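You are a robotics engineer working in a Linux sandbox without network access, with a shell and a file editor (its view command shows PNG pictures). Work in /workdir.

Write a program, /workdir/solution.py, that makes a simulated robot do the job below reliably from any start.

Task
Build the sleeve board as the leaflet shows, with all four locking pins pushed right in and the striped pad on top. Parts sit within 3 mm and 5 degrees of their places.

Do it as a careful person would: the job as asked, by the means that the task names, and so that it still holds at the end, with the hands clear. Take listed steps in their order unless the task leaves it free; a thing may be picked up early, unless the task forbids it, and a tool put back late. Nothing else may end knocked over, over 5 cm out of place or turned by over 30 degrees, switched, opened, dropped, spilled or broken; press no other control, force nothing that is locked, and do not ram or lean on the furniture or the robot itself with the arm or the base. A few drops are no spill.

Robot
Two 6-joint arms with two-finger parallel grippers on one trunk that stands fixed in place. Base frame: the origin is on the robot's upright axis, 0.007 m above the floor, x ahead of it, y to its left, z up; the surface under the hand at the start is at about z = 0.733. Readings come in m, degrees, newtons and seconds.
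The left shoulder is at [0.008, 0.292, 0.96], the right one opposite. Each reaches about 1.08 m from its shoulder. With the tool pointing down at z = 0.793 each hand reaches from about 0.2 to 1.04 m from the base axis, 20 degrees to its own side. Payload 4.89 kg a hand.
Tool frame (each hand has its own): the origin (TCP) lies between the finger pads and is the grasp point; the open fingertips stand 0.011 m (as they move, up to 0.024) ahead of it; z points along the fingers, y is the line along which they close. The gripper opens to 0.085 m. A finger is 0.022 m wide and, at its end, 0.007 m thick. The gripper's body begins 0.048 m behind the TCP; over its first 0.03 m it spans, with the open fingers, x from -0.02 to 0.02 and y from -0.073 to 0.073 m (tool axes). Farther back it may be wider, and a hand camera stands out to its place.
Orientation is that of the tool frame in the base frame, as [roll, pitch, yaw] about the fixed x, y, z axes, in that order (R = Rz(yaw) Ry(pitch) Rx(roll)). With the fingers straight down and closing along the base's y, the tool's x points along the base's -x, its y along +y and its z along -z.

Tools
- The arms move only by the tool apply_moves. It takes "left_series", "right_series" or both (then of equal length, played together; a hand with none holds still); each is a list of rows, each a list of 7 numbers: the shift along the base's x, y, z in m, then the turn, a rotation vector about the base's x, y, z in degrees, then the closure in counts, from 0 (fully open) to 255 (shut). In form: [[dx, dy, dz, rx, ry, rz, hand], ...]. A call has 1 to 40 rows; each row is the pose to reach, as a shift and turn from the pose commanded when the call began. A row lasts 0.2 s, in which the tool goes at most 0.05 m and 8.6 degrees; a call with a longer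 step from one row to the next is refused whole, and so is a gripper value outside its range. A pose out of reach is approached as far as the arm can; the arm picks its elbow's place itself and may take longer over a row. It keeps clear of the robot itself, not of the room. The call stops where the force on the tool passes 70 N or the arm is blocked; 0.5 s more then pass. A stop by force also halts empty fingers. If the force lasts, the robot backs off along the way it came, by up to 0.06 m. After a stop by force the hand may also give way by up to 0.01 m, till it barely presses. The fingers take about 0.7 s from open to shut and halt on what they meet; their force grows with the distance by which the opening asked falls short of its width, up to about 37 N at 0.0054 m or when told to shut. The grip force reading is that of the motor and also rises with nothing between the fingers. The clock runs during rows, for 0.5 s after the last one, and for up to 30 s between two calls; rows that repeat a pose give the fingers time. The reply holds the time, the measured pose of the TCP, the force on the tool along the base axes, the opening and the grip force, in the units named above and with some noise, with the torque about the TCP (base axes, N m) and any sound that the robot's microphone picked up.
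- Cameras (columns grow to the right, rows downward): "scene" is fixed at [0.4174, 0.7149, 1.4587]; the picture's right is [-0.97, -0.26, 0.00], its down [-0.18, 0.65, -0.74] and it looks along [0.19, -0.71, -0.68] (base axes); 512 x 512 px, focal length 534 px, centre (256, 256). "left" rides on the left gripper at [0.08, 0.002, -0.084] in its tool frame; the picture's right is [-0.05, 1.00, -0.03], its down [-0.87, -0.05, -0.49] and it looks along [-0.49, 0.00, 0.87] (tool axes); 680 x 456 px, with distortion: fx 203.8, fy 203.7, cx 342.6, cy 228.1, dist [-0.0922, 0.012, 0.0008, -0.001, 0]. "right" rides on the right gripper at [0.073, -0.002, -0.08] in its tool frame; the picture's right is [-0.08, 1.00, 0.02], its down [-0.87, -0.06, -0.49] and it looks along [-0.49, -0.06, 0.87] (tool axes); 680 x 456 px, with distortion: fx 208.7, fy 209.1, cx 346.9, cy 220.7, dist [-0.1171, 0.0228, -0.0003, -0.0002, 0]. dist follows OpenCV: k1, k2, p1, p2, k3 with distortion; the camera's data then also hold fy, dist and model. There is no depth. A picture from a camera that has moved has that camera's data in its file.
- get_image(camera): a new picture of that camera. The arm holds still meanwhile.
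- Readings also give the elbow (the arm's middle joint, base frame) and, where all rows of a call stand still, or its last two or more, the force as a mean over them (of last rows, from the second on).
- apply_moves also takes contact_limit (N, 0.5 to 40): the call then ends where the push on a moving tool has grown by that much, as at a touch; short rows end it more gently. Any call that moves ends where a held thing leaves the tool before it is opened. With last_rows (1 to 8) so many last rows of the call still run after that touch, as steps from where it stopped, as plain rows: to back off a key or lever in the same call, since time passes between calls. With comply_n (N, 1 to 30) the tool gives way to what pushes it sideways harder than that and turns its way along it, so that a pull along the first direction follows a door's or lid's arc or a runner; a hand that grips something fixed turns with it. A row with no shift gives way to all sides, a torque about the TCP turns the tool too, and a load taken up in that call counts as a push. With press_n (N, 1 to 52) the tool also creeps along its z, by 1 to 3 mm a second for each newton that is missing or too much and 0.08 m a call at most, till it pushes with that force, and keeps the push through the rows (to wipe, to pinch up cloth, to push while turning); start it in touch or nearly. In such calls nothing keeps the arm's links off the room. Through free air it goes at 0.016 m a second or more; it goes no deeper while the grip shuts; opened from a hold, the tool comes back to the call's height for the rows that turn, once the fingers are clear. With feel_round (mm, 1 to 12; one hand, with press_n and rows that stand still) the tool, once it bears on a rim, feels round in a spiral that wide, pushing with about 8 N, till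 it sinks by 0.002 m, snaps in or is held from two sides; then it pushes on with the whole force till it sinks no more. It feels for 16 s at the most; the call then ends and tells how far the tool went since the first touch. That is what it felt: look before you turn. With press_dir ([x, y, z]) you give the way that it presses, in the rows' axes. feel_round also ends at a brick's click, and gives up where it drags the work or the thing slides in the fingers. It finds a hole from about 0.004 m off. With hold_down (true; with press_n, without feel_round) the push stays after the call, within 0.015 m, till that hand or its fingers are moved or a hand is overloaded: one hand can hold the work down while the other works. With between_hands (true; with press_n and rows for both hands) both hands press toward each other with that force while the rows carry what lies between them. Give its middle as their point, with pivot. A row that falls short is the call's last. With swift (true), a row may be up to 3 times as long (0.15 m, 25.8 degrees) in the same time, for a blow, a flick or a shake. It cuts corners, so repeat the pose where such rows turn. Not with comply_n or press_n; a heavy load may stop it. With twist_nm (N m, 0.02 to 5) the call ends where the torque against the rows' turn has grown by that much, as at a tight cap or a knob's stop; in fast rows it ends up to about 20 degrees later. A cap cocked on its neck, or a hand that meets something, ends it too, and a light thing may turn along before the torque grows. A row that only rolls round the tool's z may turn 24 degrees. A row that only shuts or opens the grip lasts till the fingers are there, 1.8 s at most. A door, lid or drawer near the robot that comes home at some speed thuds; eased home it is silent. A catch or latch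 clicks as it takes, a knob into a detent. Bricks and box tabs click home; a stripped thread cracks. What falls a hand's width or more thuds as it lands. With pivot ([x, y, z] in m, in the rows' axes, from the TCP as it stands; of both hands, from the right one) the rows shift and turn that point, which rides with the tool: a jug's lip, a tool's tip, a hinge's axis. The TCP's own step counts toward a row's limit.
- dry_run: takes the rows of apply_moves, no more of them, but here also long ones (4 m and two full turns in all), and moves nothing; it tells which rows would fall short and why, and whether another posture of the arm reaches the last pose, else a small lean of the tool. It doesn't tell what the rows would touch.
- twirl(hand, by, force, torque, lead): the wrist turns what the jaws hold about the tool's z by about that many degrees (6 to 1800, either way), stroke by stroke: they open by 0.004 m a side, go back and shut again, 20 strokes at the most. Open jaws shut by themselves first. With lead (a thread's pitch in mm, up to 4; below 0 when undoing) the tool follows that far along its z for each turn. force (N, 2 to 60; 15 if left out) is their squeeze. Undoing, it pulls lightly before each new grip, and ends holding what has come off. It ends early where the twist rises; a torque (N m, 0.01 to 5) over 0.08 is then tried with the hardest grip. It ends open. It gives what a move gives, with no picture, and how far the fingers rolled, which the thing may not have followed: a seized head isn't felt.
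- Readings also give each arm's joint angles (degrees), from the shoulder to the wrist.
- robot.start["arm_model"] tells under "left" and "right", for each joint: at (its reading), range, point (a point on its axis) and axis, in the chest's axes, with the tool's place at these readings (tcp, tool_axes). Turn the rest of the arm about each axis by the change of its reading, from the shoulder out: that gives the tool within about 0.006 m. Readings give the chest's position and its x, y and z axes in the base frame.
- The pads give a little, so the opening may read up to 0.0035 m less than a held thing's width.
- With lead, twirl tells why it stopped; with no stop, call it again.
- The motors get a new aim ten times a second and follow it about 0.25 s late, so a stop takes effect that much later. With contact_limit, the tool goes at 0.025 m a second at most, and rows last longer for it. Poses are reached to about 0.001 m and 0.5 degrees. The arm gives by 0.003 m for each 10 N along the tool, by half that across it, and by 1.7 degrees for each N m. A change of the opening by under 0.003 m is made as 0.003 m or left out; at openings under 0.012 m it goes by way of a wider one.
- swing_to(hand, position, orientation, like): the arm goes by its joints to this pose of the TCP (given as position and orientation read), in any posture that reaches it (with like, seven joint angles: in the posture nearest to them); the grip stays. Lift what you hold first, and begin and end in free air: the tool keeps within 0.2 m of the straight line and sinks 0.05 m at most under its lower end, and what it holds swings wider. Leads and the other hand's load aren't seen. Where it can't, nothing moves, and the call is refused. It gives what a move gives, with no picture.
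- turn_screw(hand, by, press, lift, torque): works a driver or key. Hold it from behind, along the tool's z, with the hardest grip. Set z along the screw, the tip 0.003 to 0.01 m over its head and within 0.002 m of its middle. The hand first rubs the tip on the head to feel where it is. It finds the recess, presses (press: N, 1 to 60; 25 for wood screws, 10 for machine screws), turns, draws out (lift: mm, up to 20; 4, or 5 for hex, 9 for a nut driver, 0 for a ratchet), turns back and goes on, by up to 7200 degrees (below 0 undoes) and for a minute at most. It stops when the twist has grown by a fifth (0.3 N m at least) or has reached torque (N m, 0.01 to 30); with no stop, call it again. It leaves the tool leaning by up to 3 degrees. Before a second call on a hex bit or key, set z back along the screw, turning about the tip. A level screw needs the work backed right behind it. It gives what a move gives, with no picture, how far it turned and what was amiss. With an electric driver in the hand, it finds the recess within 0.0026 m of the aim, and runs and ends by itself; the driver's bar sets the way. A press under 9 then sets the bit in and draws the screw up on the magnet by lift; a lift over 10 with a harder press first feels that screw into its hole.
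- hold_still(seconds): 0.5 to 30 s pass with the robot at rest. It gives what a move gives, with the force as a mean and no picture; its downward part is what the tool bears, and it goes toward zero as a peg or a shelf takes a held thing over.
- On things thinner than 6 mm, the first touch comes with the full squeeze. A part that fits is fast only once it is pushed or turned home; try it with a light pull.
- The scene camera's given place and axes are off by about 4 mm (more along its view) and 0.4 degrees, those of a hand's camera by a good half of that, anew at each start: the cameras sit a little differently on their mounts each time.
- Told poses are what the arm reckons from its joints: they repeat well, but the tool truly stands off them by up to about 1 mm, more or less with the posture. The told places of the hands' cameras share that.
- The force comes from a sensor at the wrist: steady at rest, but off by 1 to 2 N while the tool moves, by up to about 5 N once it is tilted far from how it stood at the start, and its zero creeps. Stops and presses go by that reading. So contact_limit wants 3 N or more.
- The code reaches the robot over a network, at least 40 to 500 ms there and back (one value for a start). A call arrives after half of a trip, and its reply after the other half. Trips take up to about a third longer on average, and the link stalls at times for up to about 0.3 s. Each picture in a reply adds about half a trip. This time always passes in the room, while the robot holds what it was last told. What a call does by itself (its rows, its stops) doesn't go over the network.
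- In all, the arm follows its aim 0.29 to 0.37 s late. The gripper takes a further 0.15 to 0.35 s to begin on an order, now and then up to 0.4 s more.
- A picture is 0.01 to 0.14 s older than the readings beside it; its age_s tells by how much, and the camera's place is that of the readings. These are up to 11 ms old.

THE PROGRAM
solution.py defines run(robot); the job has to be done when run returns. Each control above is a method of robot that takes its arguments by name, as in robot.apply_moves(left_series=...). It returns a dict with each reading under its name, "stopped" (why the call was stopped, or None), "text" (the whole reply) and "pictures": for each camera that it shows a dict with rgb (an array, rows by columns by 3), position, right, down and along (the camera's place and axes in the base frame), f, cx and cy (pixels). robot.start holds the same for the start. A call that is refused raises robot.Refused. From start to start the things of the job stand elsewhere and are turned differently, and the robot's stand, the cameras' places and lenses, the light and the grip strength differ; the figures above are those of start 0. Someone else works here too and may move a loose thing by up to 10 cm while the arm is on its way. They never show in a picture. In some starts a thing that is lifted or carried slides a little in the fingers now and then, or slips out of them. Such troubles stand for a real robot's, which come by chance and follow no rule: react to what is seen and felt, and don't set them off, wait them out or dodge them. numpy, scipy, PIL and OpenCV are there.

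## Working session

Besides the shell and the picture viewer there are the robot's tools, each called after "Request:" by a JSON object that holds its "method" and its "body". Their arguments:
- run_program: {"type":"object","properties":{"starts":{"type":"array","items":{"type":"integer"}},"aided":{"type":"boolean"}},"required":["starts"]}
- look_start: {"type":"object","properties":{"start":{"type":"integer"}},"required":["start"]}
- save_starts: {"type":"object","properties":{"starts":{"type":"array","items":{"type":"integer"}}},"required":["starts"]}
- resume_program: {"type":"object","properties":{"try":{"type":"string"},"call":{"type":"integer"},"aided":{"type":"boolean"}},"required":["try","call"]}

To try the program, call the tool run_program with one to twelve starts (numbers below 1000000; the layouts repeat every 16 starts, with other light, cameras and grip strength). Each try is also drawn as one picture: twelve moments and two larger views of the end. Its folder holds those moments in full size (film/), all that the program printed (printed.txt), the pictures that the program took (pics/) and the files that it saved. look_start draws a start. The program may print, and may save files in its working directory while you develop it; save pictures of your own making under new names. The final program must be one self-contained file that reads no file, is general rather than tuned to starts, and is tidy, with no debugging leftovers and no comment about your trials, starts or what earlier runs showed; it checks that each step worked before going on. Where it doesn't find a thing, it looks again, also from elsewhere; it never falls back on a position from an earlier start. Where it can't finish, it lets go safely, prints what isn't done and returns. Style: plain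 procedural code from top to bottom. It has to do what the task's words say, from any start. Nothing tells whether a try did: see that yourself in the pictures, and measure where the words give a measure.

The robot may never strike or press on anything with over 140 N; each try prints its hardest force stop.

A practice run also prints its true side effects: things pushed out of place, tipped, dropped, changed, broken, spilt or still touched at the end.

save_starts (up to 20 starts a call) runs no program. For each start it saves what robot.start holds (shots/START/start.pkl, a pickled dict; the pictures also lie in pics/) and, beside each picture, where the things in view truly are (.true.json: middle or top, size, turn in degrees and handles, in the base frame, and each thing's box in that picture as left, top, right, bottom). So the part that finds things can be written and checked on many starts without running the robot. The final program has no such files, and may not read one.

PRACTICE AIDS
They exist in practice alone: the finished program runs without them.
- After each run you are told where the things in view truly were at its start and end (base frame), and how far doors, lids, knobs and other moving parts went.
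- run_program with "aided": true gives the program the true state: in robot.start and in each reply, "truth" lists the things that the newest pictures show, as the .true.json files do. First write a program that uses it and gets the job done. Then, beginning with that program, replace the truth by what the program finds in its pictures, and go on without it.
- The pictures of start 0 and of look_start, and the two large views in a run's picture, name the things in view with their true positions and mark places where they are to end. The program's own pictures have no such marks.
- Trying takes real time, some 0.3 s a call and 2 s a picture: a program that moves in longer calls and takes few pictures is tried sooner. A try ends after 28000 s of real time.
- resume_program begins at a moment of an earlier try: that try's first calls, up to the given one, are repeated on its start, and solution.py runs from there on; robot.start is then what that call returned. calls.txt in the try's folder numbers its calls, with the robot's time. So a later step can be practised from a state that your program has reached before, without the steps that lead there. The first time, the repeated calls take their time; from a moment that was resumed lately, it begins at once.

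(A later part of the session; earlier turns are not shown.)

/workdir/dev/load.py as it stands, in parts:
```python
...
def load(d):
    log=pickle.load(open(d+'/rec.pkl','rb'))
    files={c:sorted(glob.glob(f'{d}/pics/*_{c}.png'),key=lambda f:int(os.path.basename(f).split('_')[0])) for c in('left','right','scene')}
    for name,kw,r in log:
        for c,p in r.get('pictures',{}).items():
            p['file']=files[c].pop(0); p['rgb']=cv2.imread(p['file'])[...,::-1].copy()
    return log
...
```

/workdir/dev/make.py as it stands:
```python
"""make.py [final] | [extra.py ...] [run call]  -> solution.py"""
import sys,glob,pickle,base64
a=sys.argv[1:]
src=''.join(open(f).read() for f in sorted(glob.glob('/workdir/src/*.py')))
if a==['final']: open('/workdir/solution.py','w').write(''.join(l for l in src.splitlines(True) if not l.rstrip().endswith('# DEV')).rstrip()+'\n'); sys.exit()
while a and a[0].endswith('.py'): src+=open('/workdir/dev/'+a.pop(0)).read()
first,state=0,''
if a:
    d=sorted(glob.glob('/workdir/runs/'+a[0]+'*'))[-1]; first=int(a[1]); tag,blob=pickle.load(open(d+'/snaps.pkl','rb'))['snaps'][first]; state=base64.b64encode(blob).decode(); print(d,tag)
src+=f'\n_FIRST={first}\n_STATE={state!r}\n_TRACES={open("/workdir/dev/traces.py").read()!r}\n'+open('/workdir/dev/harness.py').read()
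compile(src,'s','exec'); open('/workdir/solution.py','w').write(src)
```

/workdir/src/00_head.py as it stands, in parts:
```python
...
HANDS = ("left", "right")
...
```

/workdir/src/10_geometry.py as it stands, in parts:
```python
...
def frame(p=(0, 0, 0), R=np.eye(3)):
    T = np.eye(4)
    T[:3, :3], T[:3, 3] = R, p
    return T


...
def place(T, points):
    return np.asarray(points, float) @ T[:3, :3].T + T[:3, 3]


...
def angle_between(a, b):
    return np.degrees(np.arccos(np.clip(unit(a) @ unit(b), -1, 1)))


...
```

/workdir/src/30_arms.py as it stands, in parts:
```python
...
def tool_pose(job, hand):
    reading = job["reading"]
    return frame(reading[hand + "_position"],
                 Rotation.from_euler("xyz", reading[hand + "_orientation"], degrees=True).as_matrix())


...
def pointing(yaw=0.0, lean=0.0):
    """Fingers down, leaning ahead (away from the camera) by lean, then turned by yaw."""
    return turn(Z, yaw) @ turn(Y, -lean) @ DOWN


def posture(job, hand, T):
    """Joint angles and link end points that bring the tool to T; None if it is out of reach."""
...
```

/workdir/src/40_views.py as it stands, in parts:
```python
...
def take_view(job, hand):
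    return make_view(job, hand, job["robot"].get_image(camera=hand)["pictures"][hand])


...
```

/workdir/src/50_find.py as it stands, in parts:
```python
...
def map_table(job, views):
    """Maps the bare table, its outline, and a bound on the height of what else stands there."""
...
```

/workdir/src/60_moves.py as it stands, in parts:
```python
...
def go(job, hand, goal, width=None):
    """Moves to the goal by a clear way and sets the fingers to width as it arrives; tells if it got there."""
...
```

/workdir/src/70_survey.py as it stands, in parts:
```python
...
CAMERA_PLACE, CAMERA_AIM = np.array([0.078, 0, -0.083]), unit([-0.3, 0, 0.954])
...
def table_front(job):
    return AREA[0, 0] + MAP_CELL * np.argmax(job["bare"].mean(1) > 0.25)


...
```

```bash
cd /workdir && ls runs/034_start148 runs/034_start148/pics runs/033_start149/pics runs/032_start148 runs/032_start148/film; cat dev/fake.py
```

```text
runs/032_start148:
calls.txt
film
film.png
finds.pkl
pics
printed.txt
rec.pkl
snaps.pkl
solution.py
trace.txt

runs/032_start148/film:
00_0s.png
01_28s.png
02_95s.png
03_152s.png
04_193s.png
05_259s.png
06_360s.png
07_448s.png
08_559s.png
09_694s.png
10_952s.png
11_1065s.png

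runs/033_start149/pics:
000_left.json
000_left.png
000_right.json
000_right.png
000_scene.json
000_scene.png
001_left.json
001_left.png
002_right.json
002_right.png
007_left.json
007_left.png
009_left.json
009_left.png
012_right.json
012_right.png
014_right.json
014_right.png

runs/034_start148:
calls.txt
film
film.png
pics
printed.txt
rec.pkl
snaps.pkl
solution.py
trace.txt

runs/034_start148/pics:
000_left.json
000_left.png
000_right.json
000_right.png
000_scene.json
000_scene.png
001_left.json
001_left.png
002_right.json
002_right.png
008_left.json
008_left.png
013_right.json
013_right.png
"""fake.py run ...: planning test with an ideal robot. env SEEDS (perturbed copies), DROP (prob), V verbose"""
from top import *
import time, t1 as M
class Fake:
    class Refused(Exception): pass
    def __init__(s,job): s.job=job; s.r=dict(job['reading']); s.r['pictures']={}; s.t=0; s.grip=None; s.ymin=0; s.xmin=1
    def apply_moves(s,**k):
        h=next(h for h in HANDS if h+'_series' in k); rows=np.array(k[h+'_series']); A=s.job['aim'][h]; r=dict(s.r); s.t+=.2*len(rows)+.8
        for row in rows:
            T=frame(A[:3,3]+row[:3],turn(row[3:6],1)@A[:3,:3]); p,rad=arm_points(s.job,h,T,.05); s.ymin=min(s.ymin,(p[:,1]-rad).min()); s.xmin=min(s.xmin,p[rad==0,0].min())
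        r[h+'_position']=T[:3,3]-.003*Z*('press_n' in k); r[h+'_orientation']=Rotation.from_matrix(T[:3,:3]).as_euler('xyz',degrees=True)
        w=FULL_OPENING*(1-row[6]/255)
        if row[6]==255 and s.grip and s.grip[0]==h: w=s.grip[1]
        r[h+'_width']=w; r[h+'_force']=[0,0,k.get('press_n',0)]; r['stopped']=None; s.r=r; return r
V=os.environ.get('V'); notes=[]
M.say=lambda *a: (print(*a) if V else None); M._check=lambda *a:None; M.print=lambda *a: notes.append(str(a[0]))
M.take_view=lambda job,h:dict(hand=h); M.standing_out=lambda *a:0
def refit(job,views,g):
    if len(views)<2 and job['load'] and g['names'][0] not in job['built']: notes.append('noside '+g['names'][0])
    return True
M.refit=refit; M.refit_held=lambda job,views,h: refit(job,views,dict(names=[job['load'][h][0]]))
_take,_let,_line=M.take,M.let_go,M.line_up
def take(job,n,p):
    T=job['things'][n]['T']@p['grip']; notes.append('%s%s:%s%d'%('MOVE ' if 'spot' in p else '',n[0]+n[-1],p['hand'][0],angle_between(T[:3,2],-Z)+.5)); job['robot'].grip=(p['hand'],p['width'])
    try: _take(job,n,p)
    except Setback: job['robot'].grip=None; raise
def let_go(job,h): job['robot'].grip=None; _let(job,h)
def line_up(job,n,p):
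    if rng.random()<float(os.environ.get('DROP',0)):
        a,b=middle_of(job,n),put_pose(job,n,p)[0][:3,3]; th=job['things'][n]; L=LIES[th['kind']]; t=rng.random()
        for i in range(999):
            R=turn(Z,rng.random()*360 if SHAPES[th['kind']]['radius']<.15 else heading(th['T'][:,0])+10*rng.normal())@L[rng.integers(len(L))]; c=SHAPES[th['kind']]['corners']*job['scale']@R.T
            T=frame(np.r_[(a+t*(b-a))[:2]+(.02+.001*i)*rng.normal(size=2),job['table']-c[:,2].min()],R)
            if room_for_thing(job,n,T)>0 and on_map(job['bare'],T[:3,3]): break
        th['T']=T; notes.append('DROP'); job['robot'].grip=None; del job['load'][p['hand']]; go_straight(job,p['hand'],shifted(job['aim'][p['hand']],.05*Z)); M.lose(job,n); raise Setback('')
    _line(job,n,p)
def push_home(job,n,p):
    put,way=put_pose(job,n,p); go_straight(job,p['hand'],shifted(put,-.5*way*(n in DOWELS))); return True
def set_down(job,n,p): go_straight(job,p['hand'],put_pose(job,n,p)[0]); job['things'][n]['T']=p['spot']; M.let_go(job,p['hand'])
def push(job,h,way,limit):
    if h in job['load']: go_straight(job,h,shifted(job['aim'][h],Z*(job['table']-corners_of(job,job['things'][job['load'][h][0]])[:,2].min())))
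_lose=M.lose; kept={}
def lose(job,n): kept[n]=job['things'][n]; _lose(job,n)
def look_for(job,n):
    k=len(M.views_round(job,job['lost'][n])); job['things'][n]=kept[n]
    if k<3: notes.append(f'only {k} views')
for f in (take,let_go,push_home,set_down,push,lose,look_for,line_up): setattr(M,f.__name__,f)
def start(r,seed):
    global rng; rng=np.random.default_rng(seed+1000*int(r.split('start')[1])); d=rundir(r); S=pickle.load(open(d+'/snaps.pkl','rb')); k=min(S['snaps']); job=pickle.loads(zlib.decompress(S['snaps'][k][1]))
    job['reading']=[x[2] for x in pickle.load(open(d+'/rec.pkl','rb'))[:k+1] if 'left_position' in x[2]][-1]; job.update(secured=[],hindered=[],setbacks=0,chance=np.random.default_rng(0)); job['robot']=Fake(job)
    for c in sorted(S['snaps']):
        for n,t in pickle.loads(zlib.decompress(S['snaps'][c][1]))['things'].items():
            if n not in job['things']: job['things'][n]=truth_things([t for x in pickle.load(open(d+'/rec.pkl','rb'))[:k] for t in x[2].get('truth',[]) if KIND.get(t['name'])==n][:1],job['scale']).get(n,t)
    if 'bounds' not in job:
        for l in ('bare','top','clutter','workplace'): job[l]=job[l][16:]
        job['clutter'][:22]=0; corners=np.vstack([corners_of(job,t) for t in job['things'].values()]); reach=np.vstack([OWN_SPACE,corners+(.28,.21,0),corners-(0,.21,0)]); job['bounds']=reach.min(0),reach.max(0)
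    if seed:
        f=rng.uniform(.93,1.08)/job['scale']; dz=rng.uniform(.73,.75)-job['table']
        for t in job['things'].values(): t['T']=shifted(t['T'],Z*(dz+(f-1)*(t['T'][2,3]-job['table'])))
        job['scale']*=f; job['table']+=dz
        if os.environ.get('SHIFT'):
            lo,hi=eval(os.environ['SHIFT']); far=max(np.linalg.norm(middle_of(job,n)[:2]) for n in job['things'] if n in ORDER)
            k=int(min(rng.uniform(lo,hi)-table_front(job),1.08-far)/MAP_CELL); j=int(rng.integers(-6,7)); by=MAP_CELL*np.array([k,j,0])
            for t in job['things'].values(): t['T']=shifted(t['T'],by)
            for l in ('bare','top','clutter','workplace'): job[l]=ndimage.shift(job[l],(k,j),order=0,mode='nearest')
            job['bare']&=np.arange(len(job['bare']))[:,None]>=k
            corners=np.vstack([corners_of(job,t) for t in job['things'].values()]); reach=np.vstack([OWN_SPACE,corners+(.28,.21,0),corners-(0,.21,0)]); job['bounds']=reach.min(0),reach.max(0)
            notes.append('(base %s)'%middle_of(job,'base')[:2])
        for i in range(int(os.environ.get('MOVED',0))):
            n=rng.choice(os.environ.get('WHO',','.join(ORDER)).split(',')); th=job['things'][n]
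            for i in range(99):
                T=shifted(th['T'],turn(Z,rng.random()*360)@X*rng.uniform(.03,.1))
                if room_for_thing(job,n,T)>0.005 and on_map(job['bare'],corners_of(job,dict(th,T=T))).all():
                    if n in PINS: T=frame(np.r_[T[:2,3],job['table']+.0098*job['scale']],turn(Z,heading(T[:,2]))@LIES['pin'][0])
                    notes.append(f"({n} moved {(T-th['T'])[:2,3]})"); th['T']=T; break
    return job
def latest(r): return r if 'start' in r else os.path.basename(os.path.dirname([f for f in sorted(glob.glob(f'/workdir/runs/*/snaps.pkl')) if int(f.split('start')[1].split('/')[0])%16==int(r) and pickle.load(open(f,'rb'))['first']==0 and pickle.load(open(f,'rb'))['snaps']][-1]))
import signal
def _alarm(*a): raise KeyboardInterrupt
signal.signal(signal.SIGALRM,_alarm)
if __name__=='__main__':
  for r in sys.argv[1:]:
    r=latest(r)
    for seed in eval(os.environ.get('SEEDS','[0]')):
        notes.clear(); job=start(r,seed); t0=time.time(); signal.alarm(int(os.environ.get('LIMIT',150)))
        try: M.build(job); M.withdraw(job)
        except KeyboardInterrupt: notes.append('TIMEOUT after '+job['built'][-1])
        signal.alarm(0); ok=len(job['secured'])==10
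        short=[n for n in notes if n and (os.environ.get('ALL') or ':' not in n or 'MOVE' in n or int(n.split(':')[1][1:])>25)]
        print(r[9:],seed,'OK' if ok else 'FAIL','%ds y%.2f x%.2f'%(time.time()-t0,job['robot'].ymin,job['robot'].xmin),'; '.join(k+('' if c==1 else f' x{c}') for k,g in itertools.groupby(short) for c in [len(list(g))])[:260],flush=True)
```

```bash
cd /workdir/dev && export OPENBLAS_NUM_THREADS=1 && cat > shelf.py <<'E'
"""shelf.py: forearm at blocks, relative to the table's front"""
from top import *
import re
np.set_printoptions(precision=3,suppress=True,linewidth=200)
out={}
for f in sorted(glob.glob('/workdir/runs/0[123]*/snaps.pkl')):
    d=os.path.dirname(f); S=pickle.load(open(f,'rb'))
    if S['first'] or not S['snaps'] or int(os.path.basename(d)[:3])<20: continue
    lay=int(d.split('start')[1])%16; k=min(S['snaps']); job=pickle.loads(zlib.decompress(S['snaps'][k][1]))
    if 'bounds' not in job: continue
    L=pickle.load(open(d+'/rec.pkl','rb')); front=table_front(job)
    o=out.setdefault(lay,dict(front=[],blocks=[],free=[],bounds=job['bounds'],table=[])); o['front'].append(front); o['table'].append(job['table'])
    for nm,kw,r in L:
        if 'right_position' not in r: continue
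        job['reading']=r; P=posture(job,'right',tool_pose(job,'right'))
        if not P: continue
        (o['blocks'] if 'blocked' in (r.get('stopped') or '') else o['free']).append(P[1]-(0,0,job['table']-.74))
pickle.dump(out,open('/tmp/shelf.pkl','wb'))
for lay in sorted(out):
    o=out[lay]; print(lay,'front',np.round(o['front'],2),'ymin %.2f'%o['bounds'][0][1],len(o['free']))
    for b in o['blocks'][:6]: print('     ',b[1].ravel())
E
python3 shelf.py
```

```text
0 front [0.44 0.42] ymin -0.75 472
1 front [0.3 0.3 0.3] ymin -0.64 617
      [-0.172 -0.358  1.302  0.203 -0.458  1.244]
      [-0.164 -0.367  1.308  0.213 -0.457  1.25 ]
      [-0.172 -0.356  1.301  0.202 -0.459  1.245]
      [-0.165 -0.365  1.307  0.212 -0.457  1.251]
      [-0.164 -0.368  1.308  0.215 -0.456  1.265]
      [-0.167 -0.401  1.31   0.221 -0.434  1.26 ]
2 front [0.55] ymin -0.66 229
3 front [0.5  0.52] ymin -0.69 537
4 front [0.57 0.57] ymin -0.65 498
      [-0.117 -0.344  1.342  0.24  -0.498  1.292]
      [-0.123 -0.333  1.336  0.228 -0.5    1.287]
      [-0.115 -0.347  1.343  0.243 -0.497  1.287]
      [-0.131 -0.383  1.34   0.247 -0.456  1.265]
      [-0.121 -0.375  1.345  0.25  -0.467  1.257]
      [-0.113 -0.365  1.347  0.252 -0.481  1.263]
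5 front [0.25 0.25] ymin -0.64 427
      [-0.191 -0.439  1.304  0.188 -0.41   1.209]
      [-0.186 -0.447  1.307  0.19  -0.406  1.205]
      [-0.193 -0.437  1.303  0.189 -0.411  1.219]
      [-0.197 -0.432  1.3    0.187 -0.414  1.226]
      [-0.19  -0.44   1.306  0.189 -0.41   1.209]
      [-0.187 -0.445  1.307  0.19  -0.407  1.208]
6 front [0.52 0.51 0.51] ymin -0.66 871
7 front [0.42 0.43] ymin -0.64 594
8 front [0.42] ymin -0.65 216
9 front [0.43 0.44 0.44] ymin -0.74 665
10 front [0.24 0.24 0.22] ymin -0.64 670
      [-0.209 -0.407  1.279  0.179 -0.425  1.232]
      [-0.196 -0.415  1.29   0.192 -0.422  1.234]
      [-0.199 -0.409  1.288  0.19  -0.425  1.241]
      [-0.202 -0.407  1.286  0.187 -0.426  1.237]
      [-0.21  -0.406  1.279  0.18  -0.426  1.238]
      [-0.209 -0.409  1.28   0.181 -0.425  1.243]
11 front [0.38 0.38 0.38] ymin -0.72 734
12 front [0.4  0.38 0.38] ymin -0.80 672
13 front [0.42 0.42] ymin -0.69 438
14 front [0.5 0.5] ymin -0.68 441
15 front [0.45 0.45] ymin -0.75 425
```

View /workdir/runs/034_start148/pics/013_right.png

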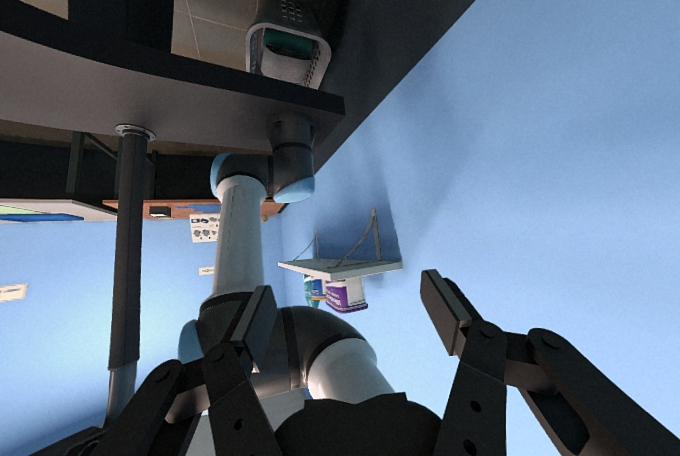

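```bash
cd /workdir/dev && cat > exp7.py <<'E'


def survey(job):
    job.update(things={}, tints={}, bare=False); views = [take_view(job, hand) for hand in HANDS]; map_table(job, views); job["clutter"] *= 0
    print('front', table_front(job), job['table'])
    go(job, 'right', frame((0.75, -0.36, 1.1), pointing()))
    go(job, 'left', frame((0.58, 0.36, 1.1), pointing()))
    hand = 'left'
    for x, y0, z0 in ((0.55, 0.0, 1.35), (0.3, 0.0, 1.45)):
        opts = []
        for y, z, yaw, lean in itertools.product((y0, y0 + .05), (z0, z0 - .1), range(0, 360, 15), range(0, 91, 15)):
            T = frame((x, y, z), pointing(yaw, lean)); P = posture(job, hand, T)
            if P and P[1][1, 0, 0] > -0.1: opts.append((angle_between(T[:3, :3] @ (-.3, 0, .95), np.array([-.1, -.55, 1.28]) - place(T, CAMERA_PLACE)), T))
        for a, T in sorted(opts, key=lambda o: o[0])[:30]:
            if go(job, hand, T): break
        take_view(job, hand); print(a)
    return True
def build(job): pass
def withdraw(job): return True
E
python3 make.py exp7.py
```

```text
(no output)
```

Request:
{"method": "run_program", "body": {"starts": [148,149], "aided": true}}

```text
start 148: the program ran to its end; ended at 17 s after 8 calls; force stops 0; side effects: none; picture: runs/035_start148/film.png
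truly, at the start (base frame, m): base board middle [0.751, 0.05, 0.749], turned -87.0 degrees; straight post middle [0.653, 0.352, 0.799], turned 9.0 degrees; knee post middle [0.945, 0.523, 0.793], turned 98.0 degrees; arm board middle [0.865, 0.078, 0.747], turned -92.0 degrees; locking pin middle [0.768, -0.201, 0.754], turned -127.0 degrees; locking pin middle [0.737, -0.241, 0.754], turned -127.0 degrees; locking pin middle [0.707, -0.28, 0.754], turned -127.0 degrees; locking pin middle [0.677, -0.32, 0.754], turned -127.0 degrees; dowel middle [0.863, -0.283, 0.75], turned 173.0 degrees; dowel middle [0.806, -0.434, 0.75], turned -40.0 degrees; striped pad middle [0.985, -0.051, 0.747], turned -79.0 degrees; pin rest middle [0.723, -0.261, 0.747], turned -127.0 degrees
truly, at the end (base frame, m): base board middle [0.751, 0.05, 0.749], turned -87.0 degrees; straight post middle [0.653, 0.352, 0.799], turned 9.0 degrees; knee post middle [0.945, 0.523, 0.793], turned 98.0 degrees; arm board middle [0.865, 0.078, 0.747], turned -92.0 degrees; locking pin middle [0.768, -0.201, 0.754], turned -127.0 degrees; locking pin middle [0.737, -0.241, 0.754], turned -127.0 degrees; locking pin middle [0.707, -0.28, 0.754], turned -127.0 degrees; locking pin middle [0.677, -0.32, 0.754], turned -127.0 degrees; dowel middle [0.863, -0.283, 0.75], turned 173.0 degrees; dowel middle [0.806, -0.434, 0.75], turned -40.0 degrees; striped pad middle [0.985, -0.051, 0.747], turned -79.0 degrees; pin rest middle [0.723, -0.261, 0.747], turned -127.0 degrees
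front 0.565 0.74
3.1138121934665453
4.11104319055828
not done, or not seen to be home: post, knee, pin 1, pin 2, arm, pin 3, pin 4, dowel 1, dowel 2, pad
real 9 s, cpu 1 s

start 149: the program ran to its end; ended at 14 s after 8 calls; force stops 0; side effects: none; picture: runs/035_start149/film.png
truly, at the start (base frame, m): base board middle [0.407, 0.06, 0.749], turned -92.0 degrees; straight post middle [0.335, 0.337, 0.797], turned 104.0 degrees; knee post middle [0.584, 0.325, 0.753], turned 58.0 degrees; arm board middle [0.528, 0.076, 0.748], turned -89.0 degrees; locking pin middle [0.49, -0.24, 0.754], turned -43.0 degrees; locking pin middle [0.525, -0.272, 0.754], turned -43.0 degrees; locking pin middle [0.56, -0.304, 0.754], turned -43.0 degrees; locking pin middle [0.596, -0.337, 0.754], turned -43.0 degrees; dowel middle [0.326, -0.224, 0.75], turned -9.0 degrees; dowel middle [0.297, 0.027, 0.75], turned 27.0 degrees; striped pad middle [0.616, 0.045, 0.748], turned -84.0 degrees; pin rest middle [0.543, -0.287, 0.748], turned -43.0 degrees; sleeve board leaflet middle [0.805, 0.114, 0.874], turned -88.0 degrees; tape measure middle [0.905, -0.414, 0.774], turned -72.0 degrees
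truly, at the end (base frame, m): base board middle [0.407, 0.06, 0.749], turned -92.0 degrees; straight post middle [0.335, 0.337, 0.797], turned 104.0 degrees; knee post middle [0.584, 0.325, 0.753], turned 58.0 degrees; arm board middle [0.528, 0.076, 0.748], turned -89.0 degrees; locking pin middle [0.49, -0.24, 0.754], turned -43.0 degrees; locking pin middle [0.525, -0.272, 0.754], turned -43.0 degrees; locking pin middle [0.56, -0.304, 0.754], turned -43.0 degrees; locking pin middle [0.596, -0.337, 0.754], turned -43.0 degrees; dowel middle [0.326, -0.224, 0.75], turned -9.0 degrees; dowel middle [0.297, 0.027, 0.75], turned 27.0 degrees; striped pad middle [0.616, 0.045, 0.748], turned -84.0 degrees; tape measure middle [0.905, -0.414, 0.774], turned -72.0 degrees; pin rest middle [0.543, -0.287, 0.748], turned -43.0 degrees
front 0.36 0.74
3.1138121934665453
4.11104319055828
not done, or not seen to be home: post, knee, pin 1, pin 2, arm, pin 3, pin 4, dowel 1, dowel 2, pad
real 8 s, cpu 1 s
```

```bash
cd /workdir && ls runs/035_start148/pics runs/035_start149/pics; python3 - <<'E'
import cv2,glob,numpy as np
rows=[]
for s in (148,149):
    fs=sorted(glob.glob(f'runs/035_start{s}/pics/*_left.png'))[-2:]
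    rows.append(np.hstack([cv2.resize(cv2.imread(f)[50:310,190:490],None,fx=2.5,fy=2.5,interpolation=cv2.INTER_CUBIC) for f in fs])); print(fs)
cv2.imwrite('/tmp/sh.png',np.vstack(rows))
E
```

```text
runs/035_start148/pics:
000_left.json
000_left.png
000_right.json
000_right.png
000_scene.json
000_scene.png
001_left.json
001_left.png
002_right.json
002_right.png
008_left.json
008_left.png
010_left.json
010_left.png

runs/035_start149/pics:
000_left.json
000_left.png
000_right.json
000_right.png
000_scene.json
000_scene.png
001_left.json
001_left.png
002_right.json
002_right.png
007_left.json
007_left.png
009_left.json
009_left.png
['runs/035_start148/pics/008_left.png', 'runs/035_start148/pics/010_left.png']
['runs/035_start149/pics/007_left.png', 'runs/035_start149/pics/009_left.png']
```

View /tmp/sh.png

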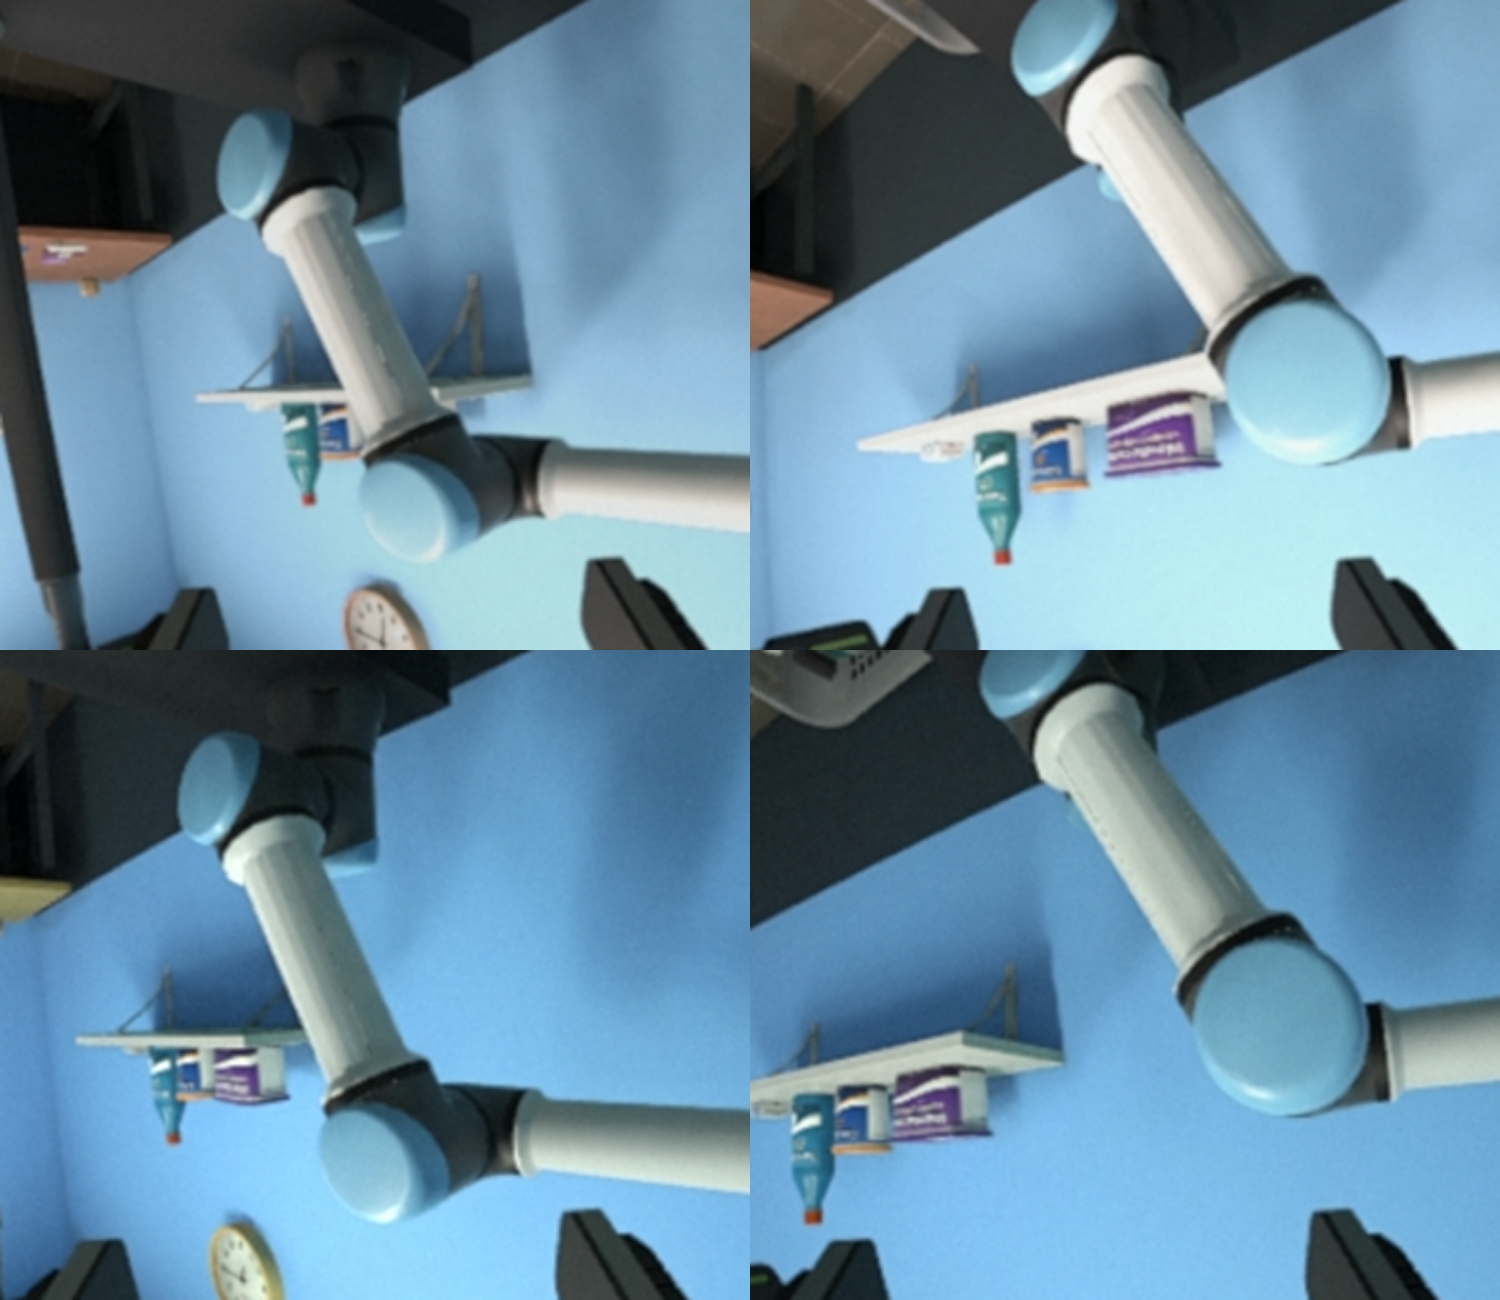

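```bash
cd /workdir && python3 - <<'E'
import cv2,glob,json,numpy as np
np.set_printoptions(precision=3,suppress=True)
def ray(f,u,v):
    c=json.load(open(f.replace('.png','.json'))); K=np.array([[c['f'],0,c['cx']],[0,c['fy'],c['cy']],[0,0,1]])
    p=cv2.undistortPoints(np.array([[[u%750/2.5+190,v%650/2.5+50]]],float),K,np.array(c['dist']))[0,0]
    d=p[0]*np.array(c['right'])+p[1]*np.array(c['down'])+np.array(c['along']); return np.array(c['position']),d/np.linalg.norm(d)
def tri(s,a,b):
    fs=sorted(glob.glob(f'runs/035_start{s}/pics/*_left.png'))[-2:]
    (p,d),(q,e)=ray(fs[0],*a),ray(fs[1],*b); t=np.linalg.lstsq(np.c_[d,-e],q-p,rcond=None)[0]; return (p+t[0]*d+q+t[1]*e)/2, np.linalg.norm(p+t[0]*d-q-t[1]*e)
print('148 cap',*tri(148,(308,502),(1003,560)))
print('148 far outer',*tri(148,(196,402),(858,449)))
print('148 far bracket foot',*tri(148,(287,317),(972,362)))
print('149 cap',*tri(149,(173,1141),(813,1220)))
print('149 near outer top',*tri(149,(246,1046),(962,1044)))
print('149 tub lid near wall',*tri(149,(289,1098),(993,1134)))
print('149 tub lid near outer',*tri(149,(254,1104),(955,1137)))
print('149 far bracket foot',*tri(149,(166,968),(813,1022)))
fs=sorted(glob.glob(f'runs/035_start148/pics/*_left.png'))[-2:]
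p,d=ray(fs[0],532,386)
for y in (-.66,-.68,-.7,-.72): print(p+d*(y-p[1])/d[1])
fs=sorted(glob.glob(f'runs/035_start149/pics/*_left.png'))[-2:]
p,d=ray(fs[1],1064,1063)
for y in (-.66,-.68,-.7,-.72): print(p+d*(y-p[1])/d[1])
E
sed -n 1,140p src/50_find.py
```

```text
148 cap [-0.431 -0.624  1.508] 0.0006534335981861826
148 far outer [-0.764 -0.53   1.248] 0.00038050866385625404
148 far bracket foot [-0.626 -0.756  1.042] 0.006536996068371914
149 cap [-0.777 -0.588  1.515] 0.0004975686097587039
149 near outer top [-0.224 -0.458  1.253] 0.0020653784245189288
149 tub lid near wall [-0.303 -0.607  1.372] 0.0007829483527694198
149 tub lid near outer [-0.32  -0.535  1.375] 0.003921470320934225
149 far bracket foot [-0.956 -0.7    1.056] 0.0048099394367512845
[ 0.168 -0.66   1.247]
[ 0.156 -0.68   1.248]
[ 0.145 -0.7    1.25 ]
[ 0.133 -0.72   1.251]
[-0.19  -0.66   1.261]
[-0.204 -0.68   1.257]
[-0.217 -0.7    1.253]
[-0.231 -0.72   1.249]
# ---------------------------------------------------------------- finding things

AREA = np.array([[0.18, -0.85], [1.25, 0.85]])
MAP_CELL = 0.005
COLOUR = dict(pad="stripes", pin="red")
ON_ITS_SIDE = turn(X, 90)
LIES = dict(base=[np.eye(3)], arm=[np.eye(3)], pad=[np.eye(3)], holder=[np.eye(3)], rest=[np.eye(3)],
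            post=[np.eye(3), ON_ITS_SIDE, turn(Y, 90)],
            knee=[turn(Y, 13.7), turn(Y, -5), ON_ITS_SIDE, turn(Y, -90), turn(Y, 90)],
            pin=[turn(Y, 95.4)], dowel=[np.eye(3), turn(Y, 90)])


def grid(cell, z):
    xs, ys = (np.arange(low, high, cell) for low, high in AREA.T)
    return np.stack(np.meshgrid(xs, ys, [z], indexing="ij"), -1)[:, :, 0]


def to_map(points):
    return (np.asarray(points)[..., 1::-1] - AREA[0, ::-1]) / MAP_CELL


def silhouette(job, view, thing, pieces=slice(None)):
    T = inverse(camera_pose(job, view)) @ thing["T"]
    return outline_mask(view, [place(T, piece * job["scale"])
                               for piece in SHAPES[thing["kind"]]["pieces"][pieces]]) > 0


def unexplained(job, view):
    """The pixels that show neither the fingers nor a thing that is already found."""
    covered = np.zeros(view["free"].shape, np.uint8)
    for thing in job["things"].values():
        covered |= silhouette(job, view, thing)
    return (view["free"] > 0) & (cv2.dilate(covered, np.ones((3, 3), np.uint8)) == 0)


def votes(job, views, masks, colour, points):
    """The share of the views that show this colour at each point, and how well it is seen."""
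    agreed, seen = np.zeros((2,) + points.shape[:-1], np.float32)
    for view, mask in zip(views, masks):
        distance = np.linalg.norm(points - view["told"][:3, 3], axis=-1)
        near = distance < 0.65
        pixels, shown = project(job, view, points[near])
        weight = shown * pixel_values(mask, pixels) * (0.4 / np.maximum(distance[near], 0.2)) ** 2
        seen[near] += weight
        agreed[near] += weight * pixel_values(view["colours"][colour], pixels)
    return agreed / (seen + 0.1), seen


def distance_to(job, thing, points):
    """A lower bound of each point's distance from the thing; below 0 inside it."""
    local = place(inverse(thing["T"]), points) / job["scale"]
    shape = SHAPES[thing["kind"]]
    distance = np.maximum(shape["corners"].min(0) - local, local - shape["corners"].max(0)).max(-1)
    near = distance < 0.05
    distance[near] = np.min([(local[near] @ solid[:, :3].T + solid[:, 3]).max(-1)
                             for solid in shape["solids"]], 0)
    return distance * job["scale"]


def corners_of(job, thing):
    return place(thing["T"], SHAPES[thing["kind"]]["corners"] * job["scale"])


def middle_of(job, name):
    corners = corners_of(job, job["things"][name])
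    return (corners.min(0) + corners.max(0)) / 2


def lose(job, name):
    """Forgets a part's pose, but for the spot near which to look for it."""
    job["lost"][name] = middle_of(job, name)
    del job["things"][name]


def work(job):
    """The parts that are put together so far, the uppermost wooden board first."""
    return sorted(job["built"], key=lambda name: name != "arm")


def beds(job, kind, cells, on_things):
    """Where a thing may lie: (height over the table, its turn, the cells of that surface)."""
    found = [(0.003 * (kind == "base"), lie, on_map(job["bare" if kind == "dowel" else "top"], cells))
             for lie in LIES[kind]]
    for thing in job["things"].values():
        top = corners_of(job, thing)[:, 2].max()
        if thing["kind"] == "rest" and kind == "pin":
            over = distance_to(job, thing, cells + Z * (job["table"] + 0.002)) < 0.01
            found = [(level, lie, area & ~over) for level, lie, area in found]
            found.append((REST_LEDGE * job["scale"], turn(Y, 90), over))
        elif on_things and thing["kind"] not in ("pin", "dowel"):
            over = distance_to(job, thing, cells + Z * (top - 0.005)) < 0.3 * SHAPES[kind]["radius"]
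            found += [(top - job["table"], lie, over) for lie in LIES[kind]]
    return found


def guesses(job, views, kind, on_things=False):
    """Rough poses at which blobs of the right colour and cross-section lie."""
    shape, colour = SHAPES[kind], COLOUR.get(kind, "wood")
    body = (shape["pieces"][0] if kind == "pin" else shape["corners"]) * job["scale"]
    cell = 0.004 if np.ptp(body, axis=0).max() > 0.05 else 0.002
    masks = [view["free"] > 0 if kind == "pin" else unexplained(job, view) for view in views]
    found = []
    for level, lie, area in beds(job, kind, grid(cell, 0), on_things):
        low, high = (body @ lie.T).min(0), (body @ lie.T).max(0)
        lying = frame(np.r_[-(low + high)[:2] / 2, job["table"] + level - low[2]], lie)
        tall = high[2] - low[2]
        heights = job["table"] + level + tall * np.array([0.35, 0.75] if tall > 0.05 else [0.7])
        half = int(np.linalg.norm((high - low)[:2]) / 2 / cell) + 5
        steps = np.arange(-half, half + 1) * cell
        layers = []
        for z in heights:
            spots = box(steps, steps, (z,)).reshape(len(steps), len(steps), 3)
            gap = distance_to(job, dict(kind=kind, T=lying), spots)
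            if cell < 0.004:
                gap = np.linalg.norm(spots[..., :2], axis=2) - (high - low)[:2].mean() / 2
            inner, outer = gap < 0, (gap > cell) & (gap < 3.5 * cell)
            layers.append((votes(job, views, masks, colour, grid(cell, z))[0] ** 2,
                           (inner / inner.sum() - outer / outer.sum()).astype(np.float32)))
        yaws = np.arange(0, 360, 360 if cell < 0.004 else 3 if half > 30 else 8)
        best, best_yaw = np.zeros((2,) + layers[0][0].shape, np.float32)
        for yaw in yaws:
            spin = cv2.getRotationMatrix2D((half, half), float(yaw), 1)
            score = sum(cv2.filter2D(layer, -1, cv2.warpAffine(pattern, spin, pattern.shape))
                        for layer, pattern in layers) / len(layers)
            best_yaw[score > best] = yaw
            best = np.maximum(best, score)
        best *= area
        peaks = np.argwhere((best == ndimage.maximum_filter(best, 9)) & (best > 0.15))
        for i, j in sorted(peaks, key=lambda at: -best[tuple(at)])[:6]:
            spot = np.r_[AREA[0] + cell * np.array([i, j]), 0]
            found.append((best[i, j], frame(spot, turn(Z, best_yaw[i, j])), lying))
    found.sort(key=lambda guess: -guess[0])
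    return [guess for guess in found[:14] if guess[0] > 0.6 * found[0][0]]


def edge_scores(job, views, kind, poses, blur=0.7):
    """For each pose, roughly how well the shape's edges match those in the views."""
    shape, poses = SHAPES[kind], np.array(poses)
    some = slice(None, None, 1 + shape["sharp"].sum() // 200)
    local = shape["points"][some] * job["scale"]
```

```bash
cd /workdir && sed -n 140,430p src/50_find.py
```

```text
    local = shape["points"][some] * job["scale"]
    axes = poses[:, :3, :3].transpose(0, 2, 1)
    points, along = local @ axes + poses[:, None, :3, 3], shape["along"][some] @ axes
    total, count = np.zeros((2, len(poses)))
    for view in views:
        eyes = (axes @ (camera_pose(job, view)[:3, 3] - poses[:, :3, 3])[..., None])[..., 0]
        front1, front2 = (eyes @ shape[n][some].T > (local * shape[n][some]).sum(1) for n in ("n1", "n2"))
        facing = np.nonzero((front1 != front2) | (front1 & shape["sharp"][some]))
        pixels, shown = project(job, view, points[facing])
        u, v = unit(project(job, view, points[facing] + 1e-4 * along[facing])[0] - pixels).T
        edges = view["pad_edges" if kind == "pad" else "edges"][blur]
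        match = (pixel_values(edges, pixels) * np.c_[v * v - u * u, -2 * u * v]).sum(1)
        total += np.bincount(facing[0], match * shown, len(poses))
        count += np.bincount(facing[0], shown, len(poses))
    return total / np.maximum(count, 0.8 * np.median(count) + 1)


def search(job, views, group, tries=120):
    """Brings a group near the best match of its first thing, from farther off than a fit can."""
    thing, pivot = job["things"][group["names"][0]], group["pivot"]
    chance = np.random.default_rng(0)
    kept = np.zeros((1, 6))
    for width, blur in ((1.0, 3), (0.4, 3), (0.2, 1.5), (0.08, 1.5), (0.04, 0.7)):
        steps = kept[chance.integers(len(kept), size=tries)]
        steps = np.r_[kept, steps + width * group["spread"] * chance.normal(size=steps.shape)]
        changes = np.tile(np.eye(4), (len(steps), 1, 1))
        changes[:, :3, 3], changes[:, :3, :3] = steps[:, :3], Rotation.from_rotvec(steps[:, 3:]).as_matrix()
        changes = pivot @ changes @ inverse(pivot)
        order = np.argsort(-edge_scores(job, views, thing["kind"], changes @ thing["T"], blur))
        kept = steps[order[:tries // 20]]
    move_things(job, group["names"], changes[order[0]])


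def likeness(job, views, *names, coloured_share=0.7):
    """How well edges and colours in the views agree with the poses of these things, from 0 to 1."""
    edged, coloured = [], []
    for view, name in itertools.product(views, names):
        thing = job["things"][name]
        shiny = thing["kind"] == "pin"
        points, along = visible_edges(job, view, name)
        if len(points):
            offsets, contrast = edge_offsets(view, *edge_normals(job, view, points, along), 3)
            edged += list((abs(offsets) < 1 + shiny) & (contrast > 7))
            shown = silhouette(job, view, thing, slice(1 if shiny else None)) & (view["free"] > 0)
            coloured += list(view["colours"][COLOUR.get(thing["kind"], "wood")][shown][::3])
    return sum(edged) / max(len(edged), 10) * min(1.0, (sum(coloured) + 1) / (coloured_share * len(coloured) + 1))


def sharpness(job, views, name):
    """How strong and how near the views' edges are along those of a thing, from 0 to 1."""
    marks = []
    for view in views:
        points, along = visible_edges(job, view, name)
        if len(points):
            offsets, contrast = edge_offsets(view, *edge_normals(job, view, points, along), 1.5)
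            marks += list(np.exp(-offsets ** 2 / 3) * np.clip((contrast - 1.5 * view["grain"]) / 8, 0, 1))
    return sum(marks) / max(len(marks), 22)


def refit(job, views, group):
    """Fits a group to the views, with a search if need be; leaves it as it was if they don't show it."""
    thing = job["things"][group["names"][0]]
    before, tried = thing["T"], []
    for wide in (False, True):
        if wide:
            search(job, views, group)
        fit(job, views, [dict(group, pivot=thing["T"] @ inverse(before) @ group["pivot"])])
        tried.append((likeness(job, views, *group["names"], coloured_share=0.3) - 0.05 * wide, thing["T"]))
        move_things(job, group["names"], before @ inverse(thing["T"]))
        if tried[-1][0] > 0.85:
            break
    quality, T = max(tried, key=lambda result: result[0])
    say('   refit', group['names'][0], len(views), [round(t[0], 2) for t in tried], diff(before, T))  # DEV
    if quality > 0.55:
        move_things(job, group["names"], T @ inverse(before))
    return quality > 0.55


def fit_pad_ends(job, views):
    """Shifts the pad along its length to where its ends match best, since a stripe can pass for an end."""
    pad = job["things"]["pad"]
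    start, tried = pad["T"], []
    for shift in np.arange(-0.012, 0.013, 0.003):
        pad["T"] = start @ frame(shift * X)
        fit(job, views, [freedom(["pad"], pad["T"], (0.002, 0.0005, 0.002), 0.5)], (4, 3, 2, 2))
        tried.append((sharpness(job, views, "pad") - abs(shift), pad["T"]))
    pad["T"] = max(tried, key=lambda result: result[0])[1]


def refit_held(job, views, hand):
    """Fits the part in a hand, where it may have slid or swivelled; tells whether the views show it."""
    name, tool = job["load"][hand][0], tool_pose(job, hand)
    thing, pads = job["things"][name], tool @ frame((0, 0, 0.012))
    expected, tried = thing["T"], []
    sliding, twisting = ((0.004, 0.0003, 0.004), (0.4, 7, 0.4)), ((0.01, 0.001, 0.005), (4, 15, 7))
    starts = [(0, 0, sliding), (0.03, 0, sliding), (0.1, 0, twisting)]
    for doubt, swivel, play_room in starts + [(0.04, -16, sliding), (0.04, 16, sliding)] * (name in PINS):
        thing["T"] = pads @ frame(R=turn(Y, swivel)) @ inverse(pads) @ expected
        if doubt:
            search(job, views, freedom([name], pads, *play_room))
        fit(job, views, [freedom([name], thing["T"] @ inverse(expected) @ pads, *play_room)],
            (4, 3, 2, 2) if doubt else (6, 4, 3, 2, 2))
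        if likeness(job, views, name, coloured_share=0) > 0.55:
            tried.append((sharpness(job, views, name) - doubt * (1 + 2 * (name in DOWELS)), thing["T"]))
    thing["T"] = max(tried, key=lambda result: result[0], default=(0, expected))[1]
    if tried and name == "pad":
        fit_pad_ends(job, views)
    say('   held', name, len(views), np.array([t[0] for t in tried]) * 100, diff(expected, thing["T"]))  # DEV
    return bool(tried)


def views_of(job, views, thing, count=4):
    """The nearest views that show a thing; a small one mustn't be hidden behind others in them."""
    small = thing["kind"] in ("pin", "dowel")
    points = place(thing["T"], SHAPES[thing["kind"]]["pieces"][0] * job["scale"] * small)
    others = [other for other in job["things"].values() if small and other is not thing and other["kind"] != "rest"]
    showing = []
    for view in views:
        eye, shown = view["told"][:3, 3], project(job, view, points)[1]
        for other in others:
            shown &= ~hidden_by(job, other, eye, points)
        if shown.mean() > 0.7:
            showing.append((np.linalg.norm(eye - points[0]), view))
    return [view for _, view in sorted(showing, key=lambda option: option[0])[:count]]


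def overlaps(job, thing):
    """Whether a thing at this pose would lie inside another one."""
    shape = SHAPES[thing["kind"]]
    core = place(thing["T"], [shape["pieces"][0].mean(0) * job["scale"]])
    edges = place(thing["T"], shape["points"] * job["scale"])
    return any(distance_to(job, other, core)[0] < 0 or (name in job["built"] and distance_to(job, other, edges).min() < -0.004)
               for name, other in job["things"].items() if other is not thing)


def let_lean(job, views, name):
    """Tilts a part against the things next to it, where that suits the views better than lying level."""
    thing = job["things"][name]
    shape, level = SHAPES[thing["kind"]], thing["T"]
    size = np.ptp(shape["corners"], axis=0)
    tilts = np.minimum(np.degrees(0.035 / np.sqrt(size @ size - size ** 2)), 15)
    pivot = frame(shape["pieces"][0].mean(0) * job["scale"])
    tried = [(sharpness(job, views, name) + 0.07, level)]
    for rise in (0, 0.01, 0.025) if room_for_thing(job, name, level) < 0.01 else ():
        thing["T"] = shifted(level, rise * Z)
        search(job, views, freedom([name], thing["T"] @ pivot, 0.003 + 0.02 * size.max(), tilts), 400)
        fit(job, views, [freedom([name], thing["T"] @ pivot, 0.005, 5)], (4, 3, 2, 2))
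        room = min(room_for_thing(job, name, thing["T"]), corners_of(job, thing)[:, 2].min() - job["table"])
        if abs(room) < 0.004:
            tried.append((sharpness(job, views, name), thing["T"]))
    thing["T"] = max(tried, key=lambda result: result[0])[1]


def guesses_on_top(job, views, kind):
    """Rough poses on top of the flat things, where a wooden part shows by its edges alone."""
    plain = []
    for view in views:
        known = np.zeros(view["free"].shape, np.uint8)
        for name in job["things"]:
            u, v = np.rint(project(job, view, visible_edges(job, view, name)[0])[0]).astype(int).T
            known[v, u] = 1
        plain.append(dict(view, edges={1.5: view["edges"][1.5] * (cv2.dilate(known, np.ones((7, 7))) == 0)[..., None]}))
    found, chance = [], np.random.default_rng(0)
    for name, lie in itertools.product(job["things"].keys() & {"base", "arm", "holder", "rest"}, LIES[kind]):
        support = job["things"][name]
        top = corners_of(job, support)[:, 2].max()
        cells = grid(0.002, top - 0.004)
        cells = chance.choice(cells[distance_to(job, support, cells) < 0], 12000) * (1, 1, 0)
        spots = np.array([frame(cell, turn(Z, chance.uniform(0, 360))) for cell in cells])
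        body = SHAPES[kind]["corners"] * job["scale"] @ lie.T
        lying = frame(np.r_[-body.mean(0)[:2], top - body[:, 2].min()], lie)
        scores = np.concatenate([edge_scores(job, views_of(job, plain, support, 7), kind, some @ lying, 1.5)
                                 for some in np.split(spots, 12)])
        for _ in range(3):
            found.append((0.3, spots[scores.argmax()], lying))
            scores[np.linalg.norm(cells - cells[scores.argmax()], axis=1) < 0.012] = 0
    return found


def best_match(job, views, name, guessed, fallen):
    """The thing at the guessed pose that suits the views best once it is fitted; None if none does."""
    kind = name.split()[0]
    long, small = SHAPES[kind]["radius"] > 0.15, kind in ("pin", "dowel")
    best = (0.6, None)
    for score, spot, lying in guessed:
        close = views_of(job, views, dict(kind=kind, T=spot @ lying), 3 + fallen)
        if best[0] > 1 + 0.7 * fallen or len(close) < 1 + small:
            continue
        yaws = np.arange(0, 360, {"pin": 3, "dowel": 45, "post": 360}.get(kind, 180))
        poses = [spot @ frame(R=turn(Z, yaw)) @ lying for yaw in yaws]
        for T in [poses[edge_scores(job, close, kind, poses, 1.5).argmax()]] if small else poses:
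            thing = job["things"][name] = dict(kind=kind, T=T)
            search(job, close, freedom([name], spot, (0.002, 0.002, 0) if small else (0.015, 0.008, 0),
                                       (0, 0, 2 if long else 10)))
            fit(job, close, [resting(job, [name])], (4, 3, 2))
            if fallen and kind != "dowel":
                let_lean(job, close, name)
            quality = likeness(job, close, name) + 0.5 * (score - 0.4)
            if fallen and quality > 0.6:
                quality += sharpness(job, close, name)
            if quality > best[0] and not overlaps(job, thing):
                best = (quality, thing)
            del job["things"][name]
    return best[1]


def find(job, views, name, fallen=False):
    """Looks for a thing anywhere in the views; enters it in the job's things if it is there.

    A fallen part may also lie on other things or lean on them."""
    kind = name.split()[0]
    job["things"].pop(name, None)
    thing = best_match(job, views, name, guesses(job, views, kind, fallen and kind != "dowel"), fallen)
    if not thing and fallen and len(views) > 3 and kind in ("post", "knee", "dowel"):
        thing = best_match(job, views, name, guesses_on_top(job, views, kind), fallen)
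    if thing:
        job["things"][name] = thing
        if fallen: say('   found', name, len(views), middle_of(job, name) * 1000, thing['T'][2, :3] * 57.3)  # DEV
    return bool(thing)


def behind_front_edge(bare):
    """The cells behind the straight line along which most columns of the map begin."""
    rows, columns = np.indices(bare.shape)
    first = bare & (bare.cumsum(0) == 1) & (rows > 4)
    lines = []
    for slope in np.arange(-0.3, 0.3, 0.01):
        offsets = rows[first] - slope * columns[first]
        support = (abs(offsets[:, None] - offsets) < 1.5).sum(1)
        lines += [(support[i], offsets[i], slope) for i in np.argsort(-support)[:1]]
    _, offset, slope = max(lines, default=(0, 0, 0))
    return rows >= offset + slope * columns


def map_table(job, views):
    """Maps the bare table, its outline, and a bound on the height of what else stands there."""
    cells = grid(MAP_CELL, job["table"])
    share, seen = votes(job, views, [unexplained(job, view) for view in views], "table", cells)
    bare = (share > 0.3) | job["bare"]
    for thing in job["things"].values():
        bare |= distance_to(job, thing, cells + 0.012 * Z) < 0.015
    bare = ndimage.binary_opening(ndimage.binary_closing(bare, iterations=2), iterations=2)
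    patches, _ = ndimage.label(bare)
    job["bare"] = patches == 1 + np.bincount(patches.ravel(), minlength=2)[1:].argmax()
    job["bare"] &= behind_front_edge(job["bare"])
    job["top"] = covered_by(cells[job["bare"]]) if job["bare"].any() else job["bare"]
    rows = np.arange(len(bare))[:, None]
    last_bare = np.maximum.accumulate(rows * job["bare"])
    job["clutter"] = np.clip(1.4 * (MAP_CELL * (rows - last_bare) - 0.008), 0, 0.28) * (last_bare > 0)


def on_map(layer, points):
    return pixel_values(layer, to_map(points))


def covered_by(points):
    """The cells of the map that lie between these points."""
    outline = cv2.convexHull(np.rint(to_map(points)).astype(np.int32))
    return cv2.fillConvexPoly(np.zeros(grid(MAP_CELL, 0).shape[:2], np.uint8), outline, 1) > 0


def find_base(job, views):
    """Finds the table's height, the kit's scale and the base board, which the rest builds on."""
    masks = [view["free"] > 0 for view in views]
    heights = job["table"] + np.arange(-0.03, 0.031, 0.003)
    discord = []
    for z in heights:
        share, seen = votes(job, views, masks, "table", grid(0.006, z + BOARD / 2))
        wood = votes(job, views, masks, "wood", grid(0.006, z + BOARD / 2))[0]
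        discord.append((share * wood * seen).sum() / seen.sum())
    job["table"] = heights[np.argmin(discord)]
    map_table(job, views)
    tried = []
    for job["scale"] in np.arange(0.88, 1.13, 0.04):
        tried += [(score, job["scale"]) for score, _, _ in guesses(job, views, "base")]
    job["scale"] = max(tried, default=(0, 1.0))[1]
    for _, spot, lying in guesses(job, views, "base")[:2]:
        before = {key: copy.deepcopy(job[key]) for key in ("scale", "table", "mount")}
        job["things"]["base"] = base = dict(kind="base", T=spot @ lying)
        search(job, views, freedom(["base"], spot, (0.01, 0.005, 0), (0, 0, 2)))
        fit(job, views, [resting(job, ["base"])], (10, 8, 6, 4), calibrate=True)
        poses = [base["T"], base["T"] @ frame(R=turn(Z, 180))]
        base["T"] = poses[edge_scores(job, views, "base", poses).argmax()]
        fit(job, views, [resting(job, ["base"])], (4, 3, 2), calibrate=True)
        if likeness(job, views, "base") > 0.65:
            return True
        job.update(before, things={})
    return False
```

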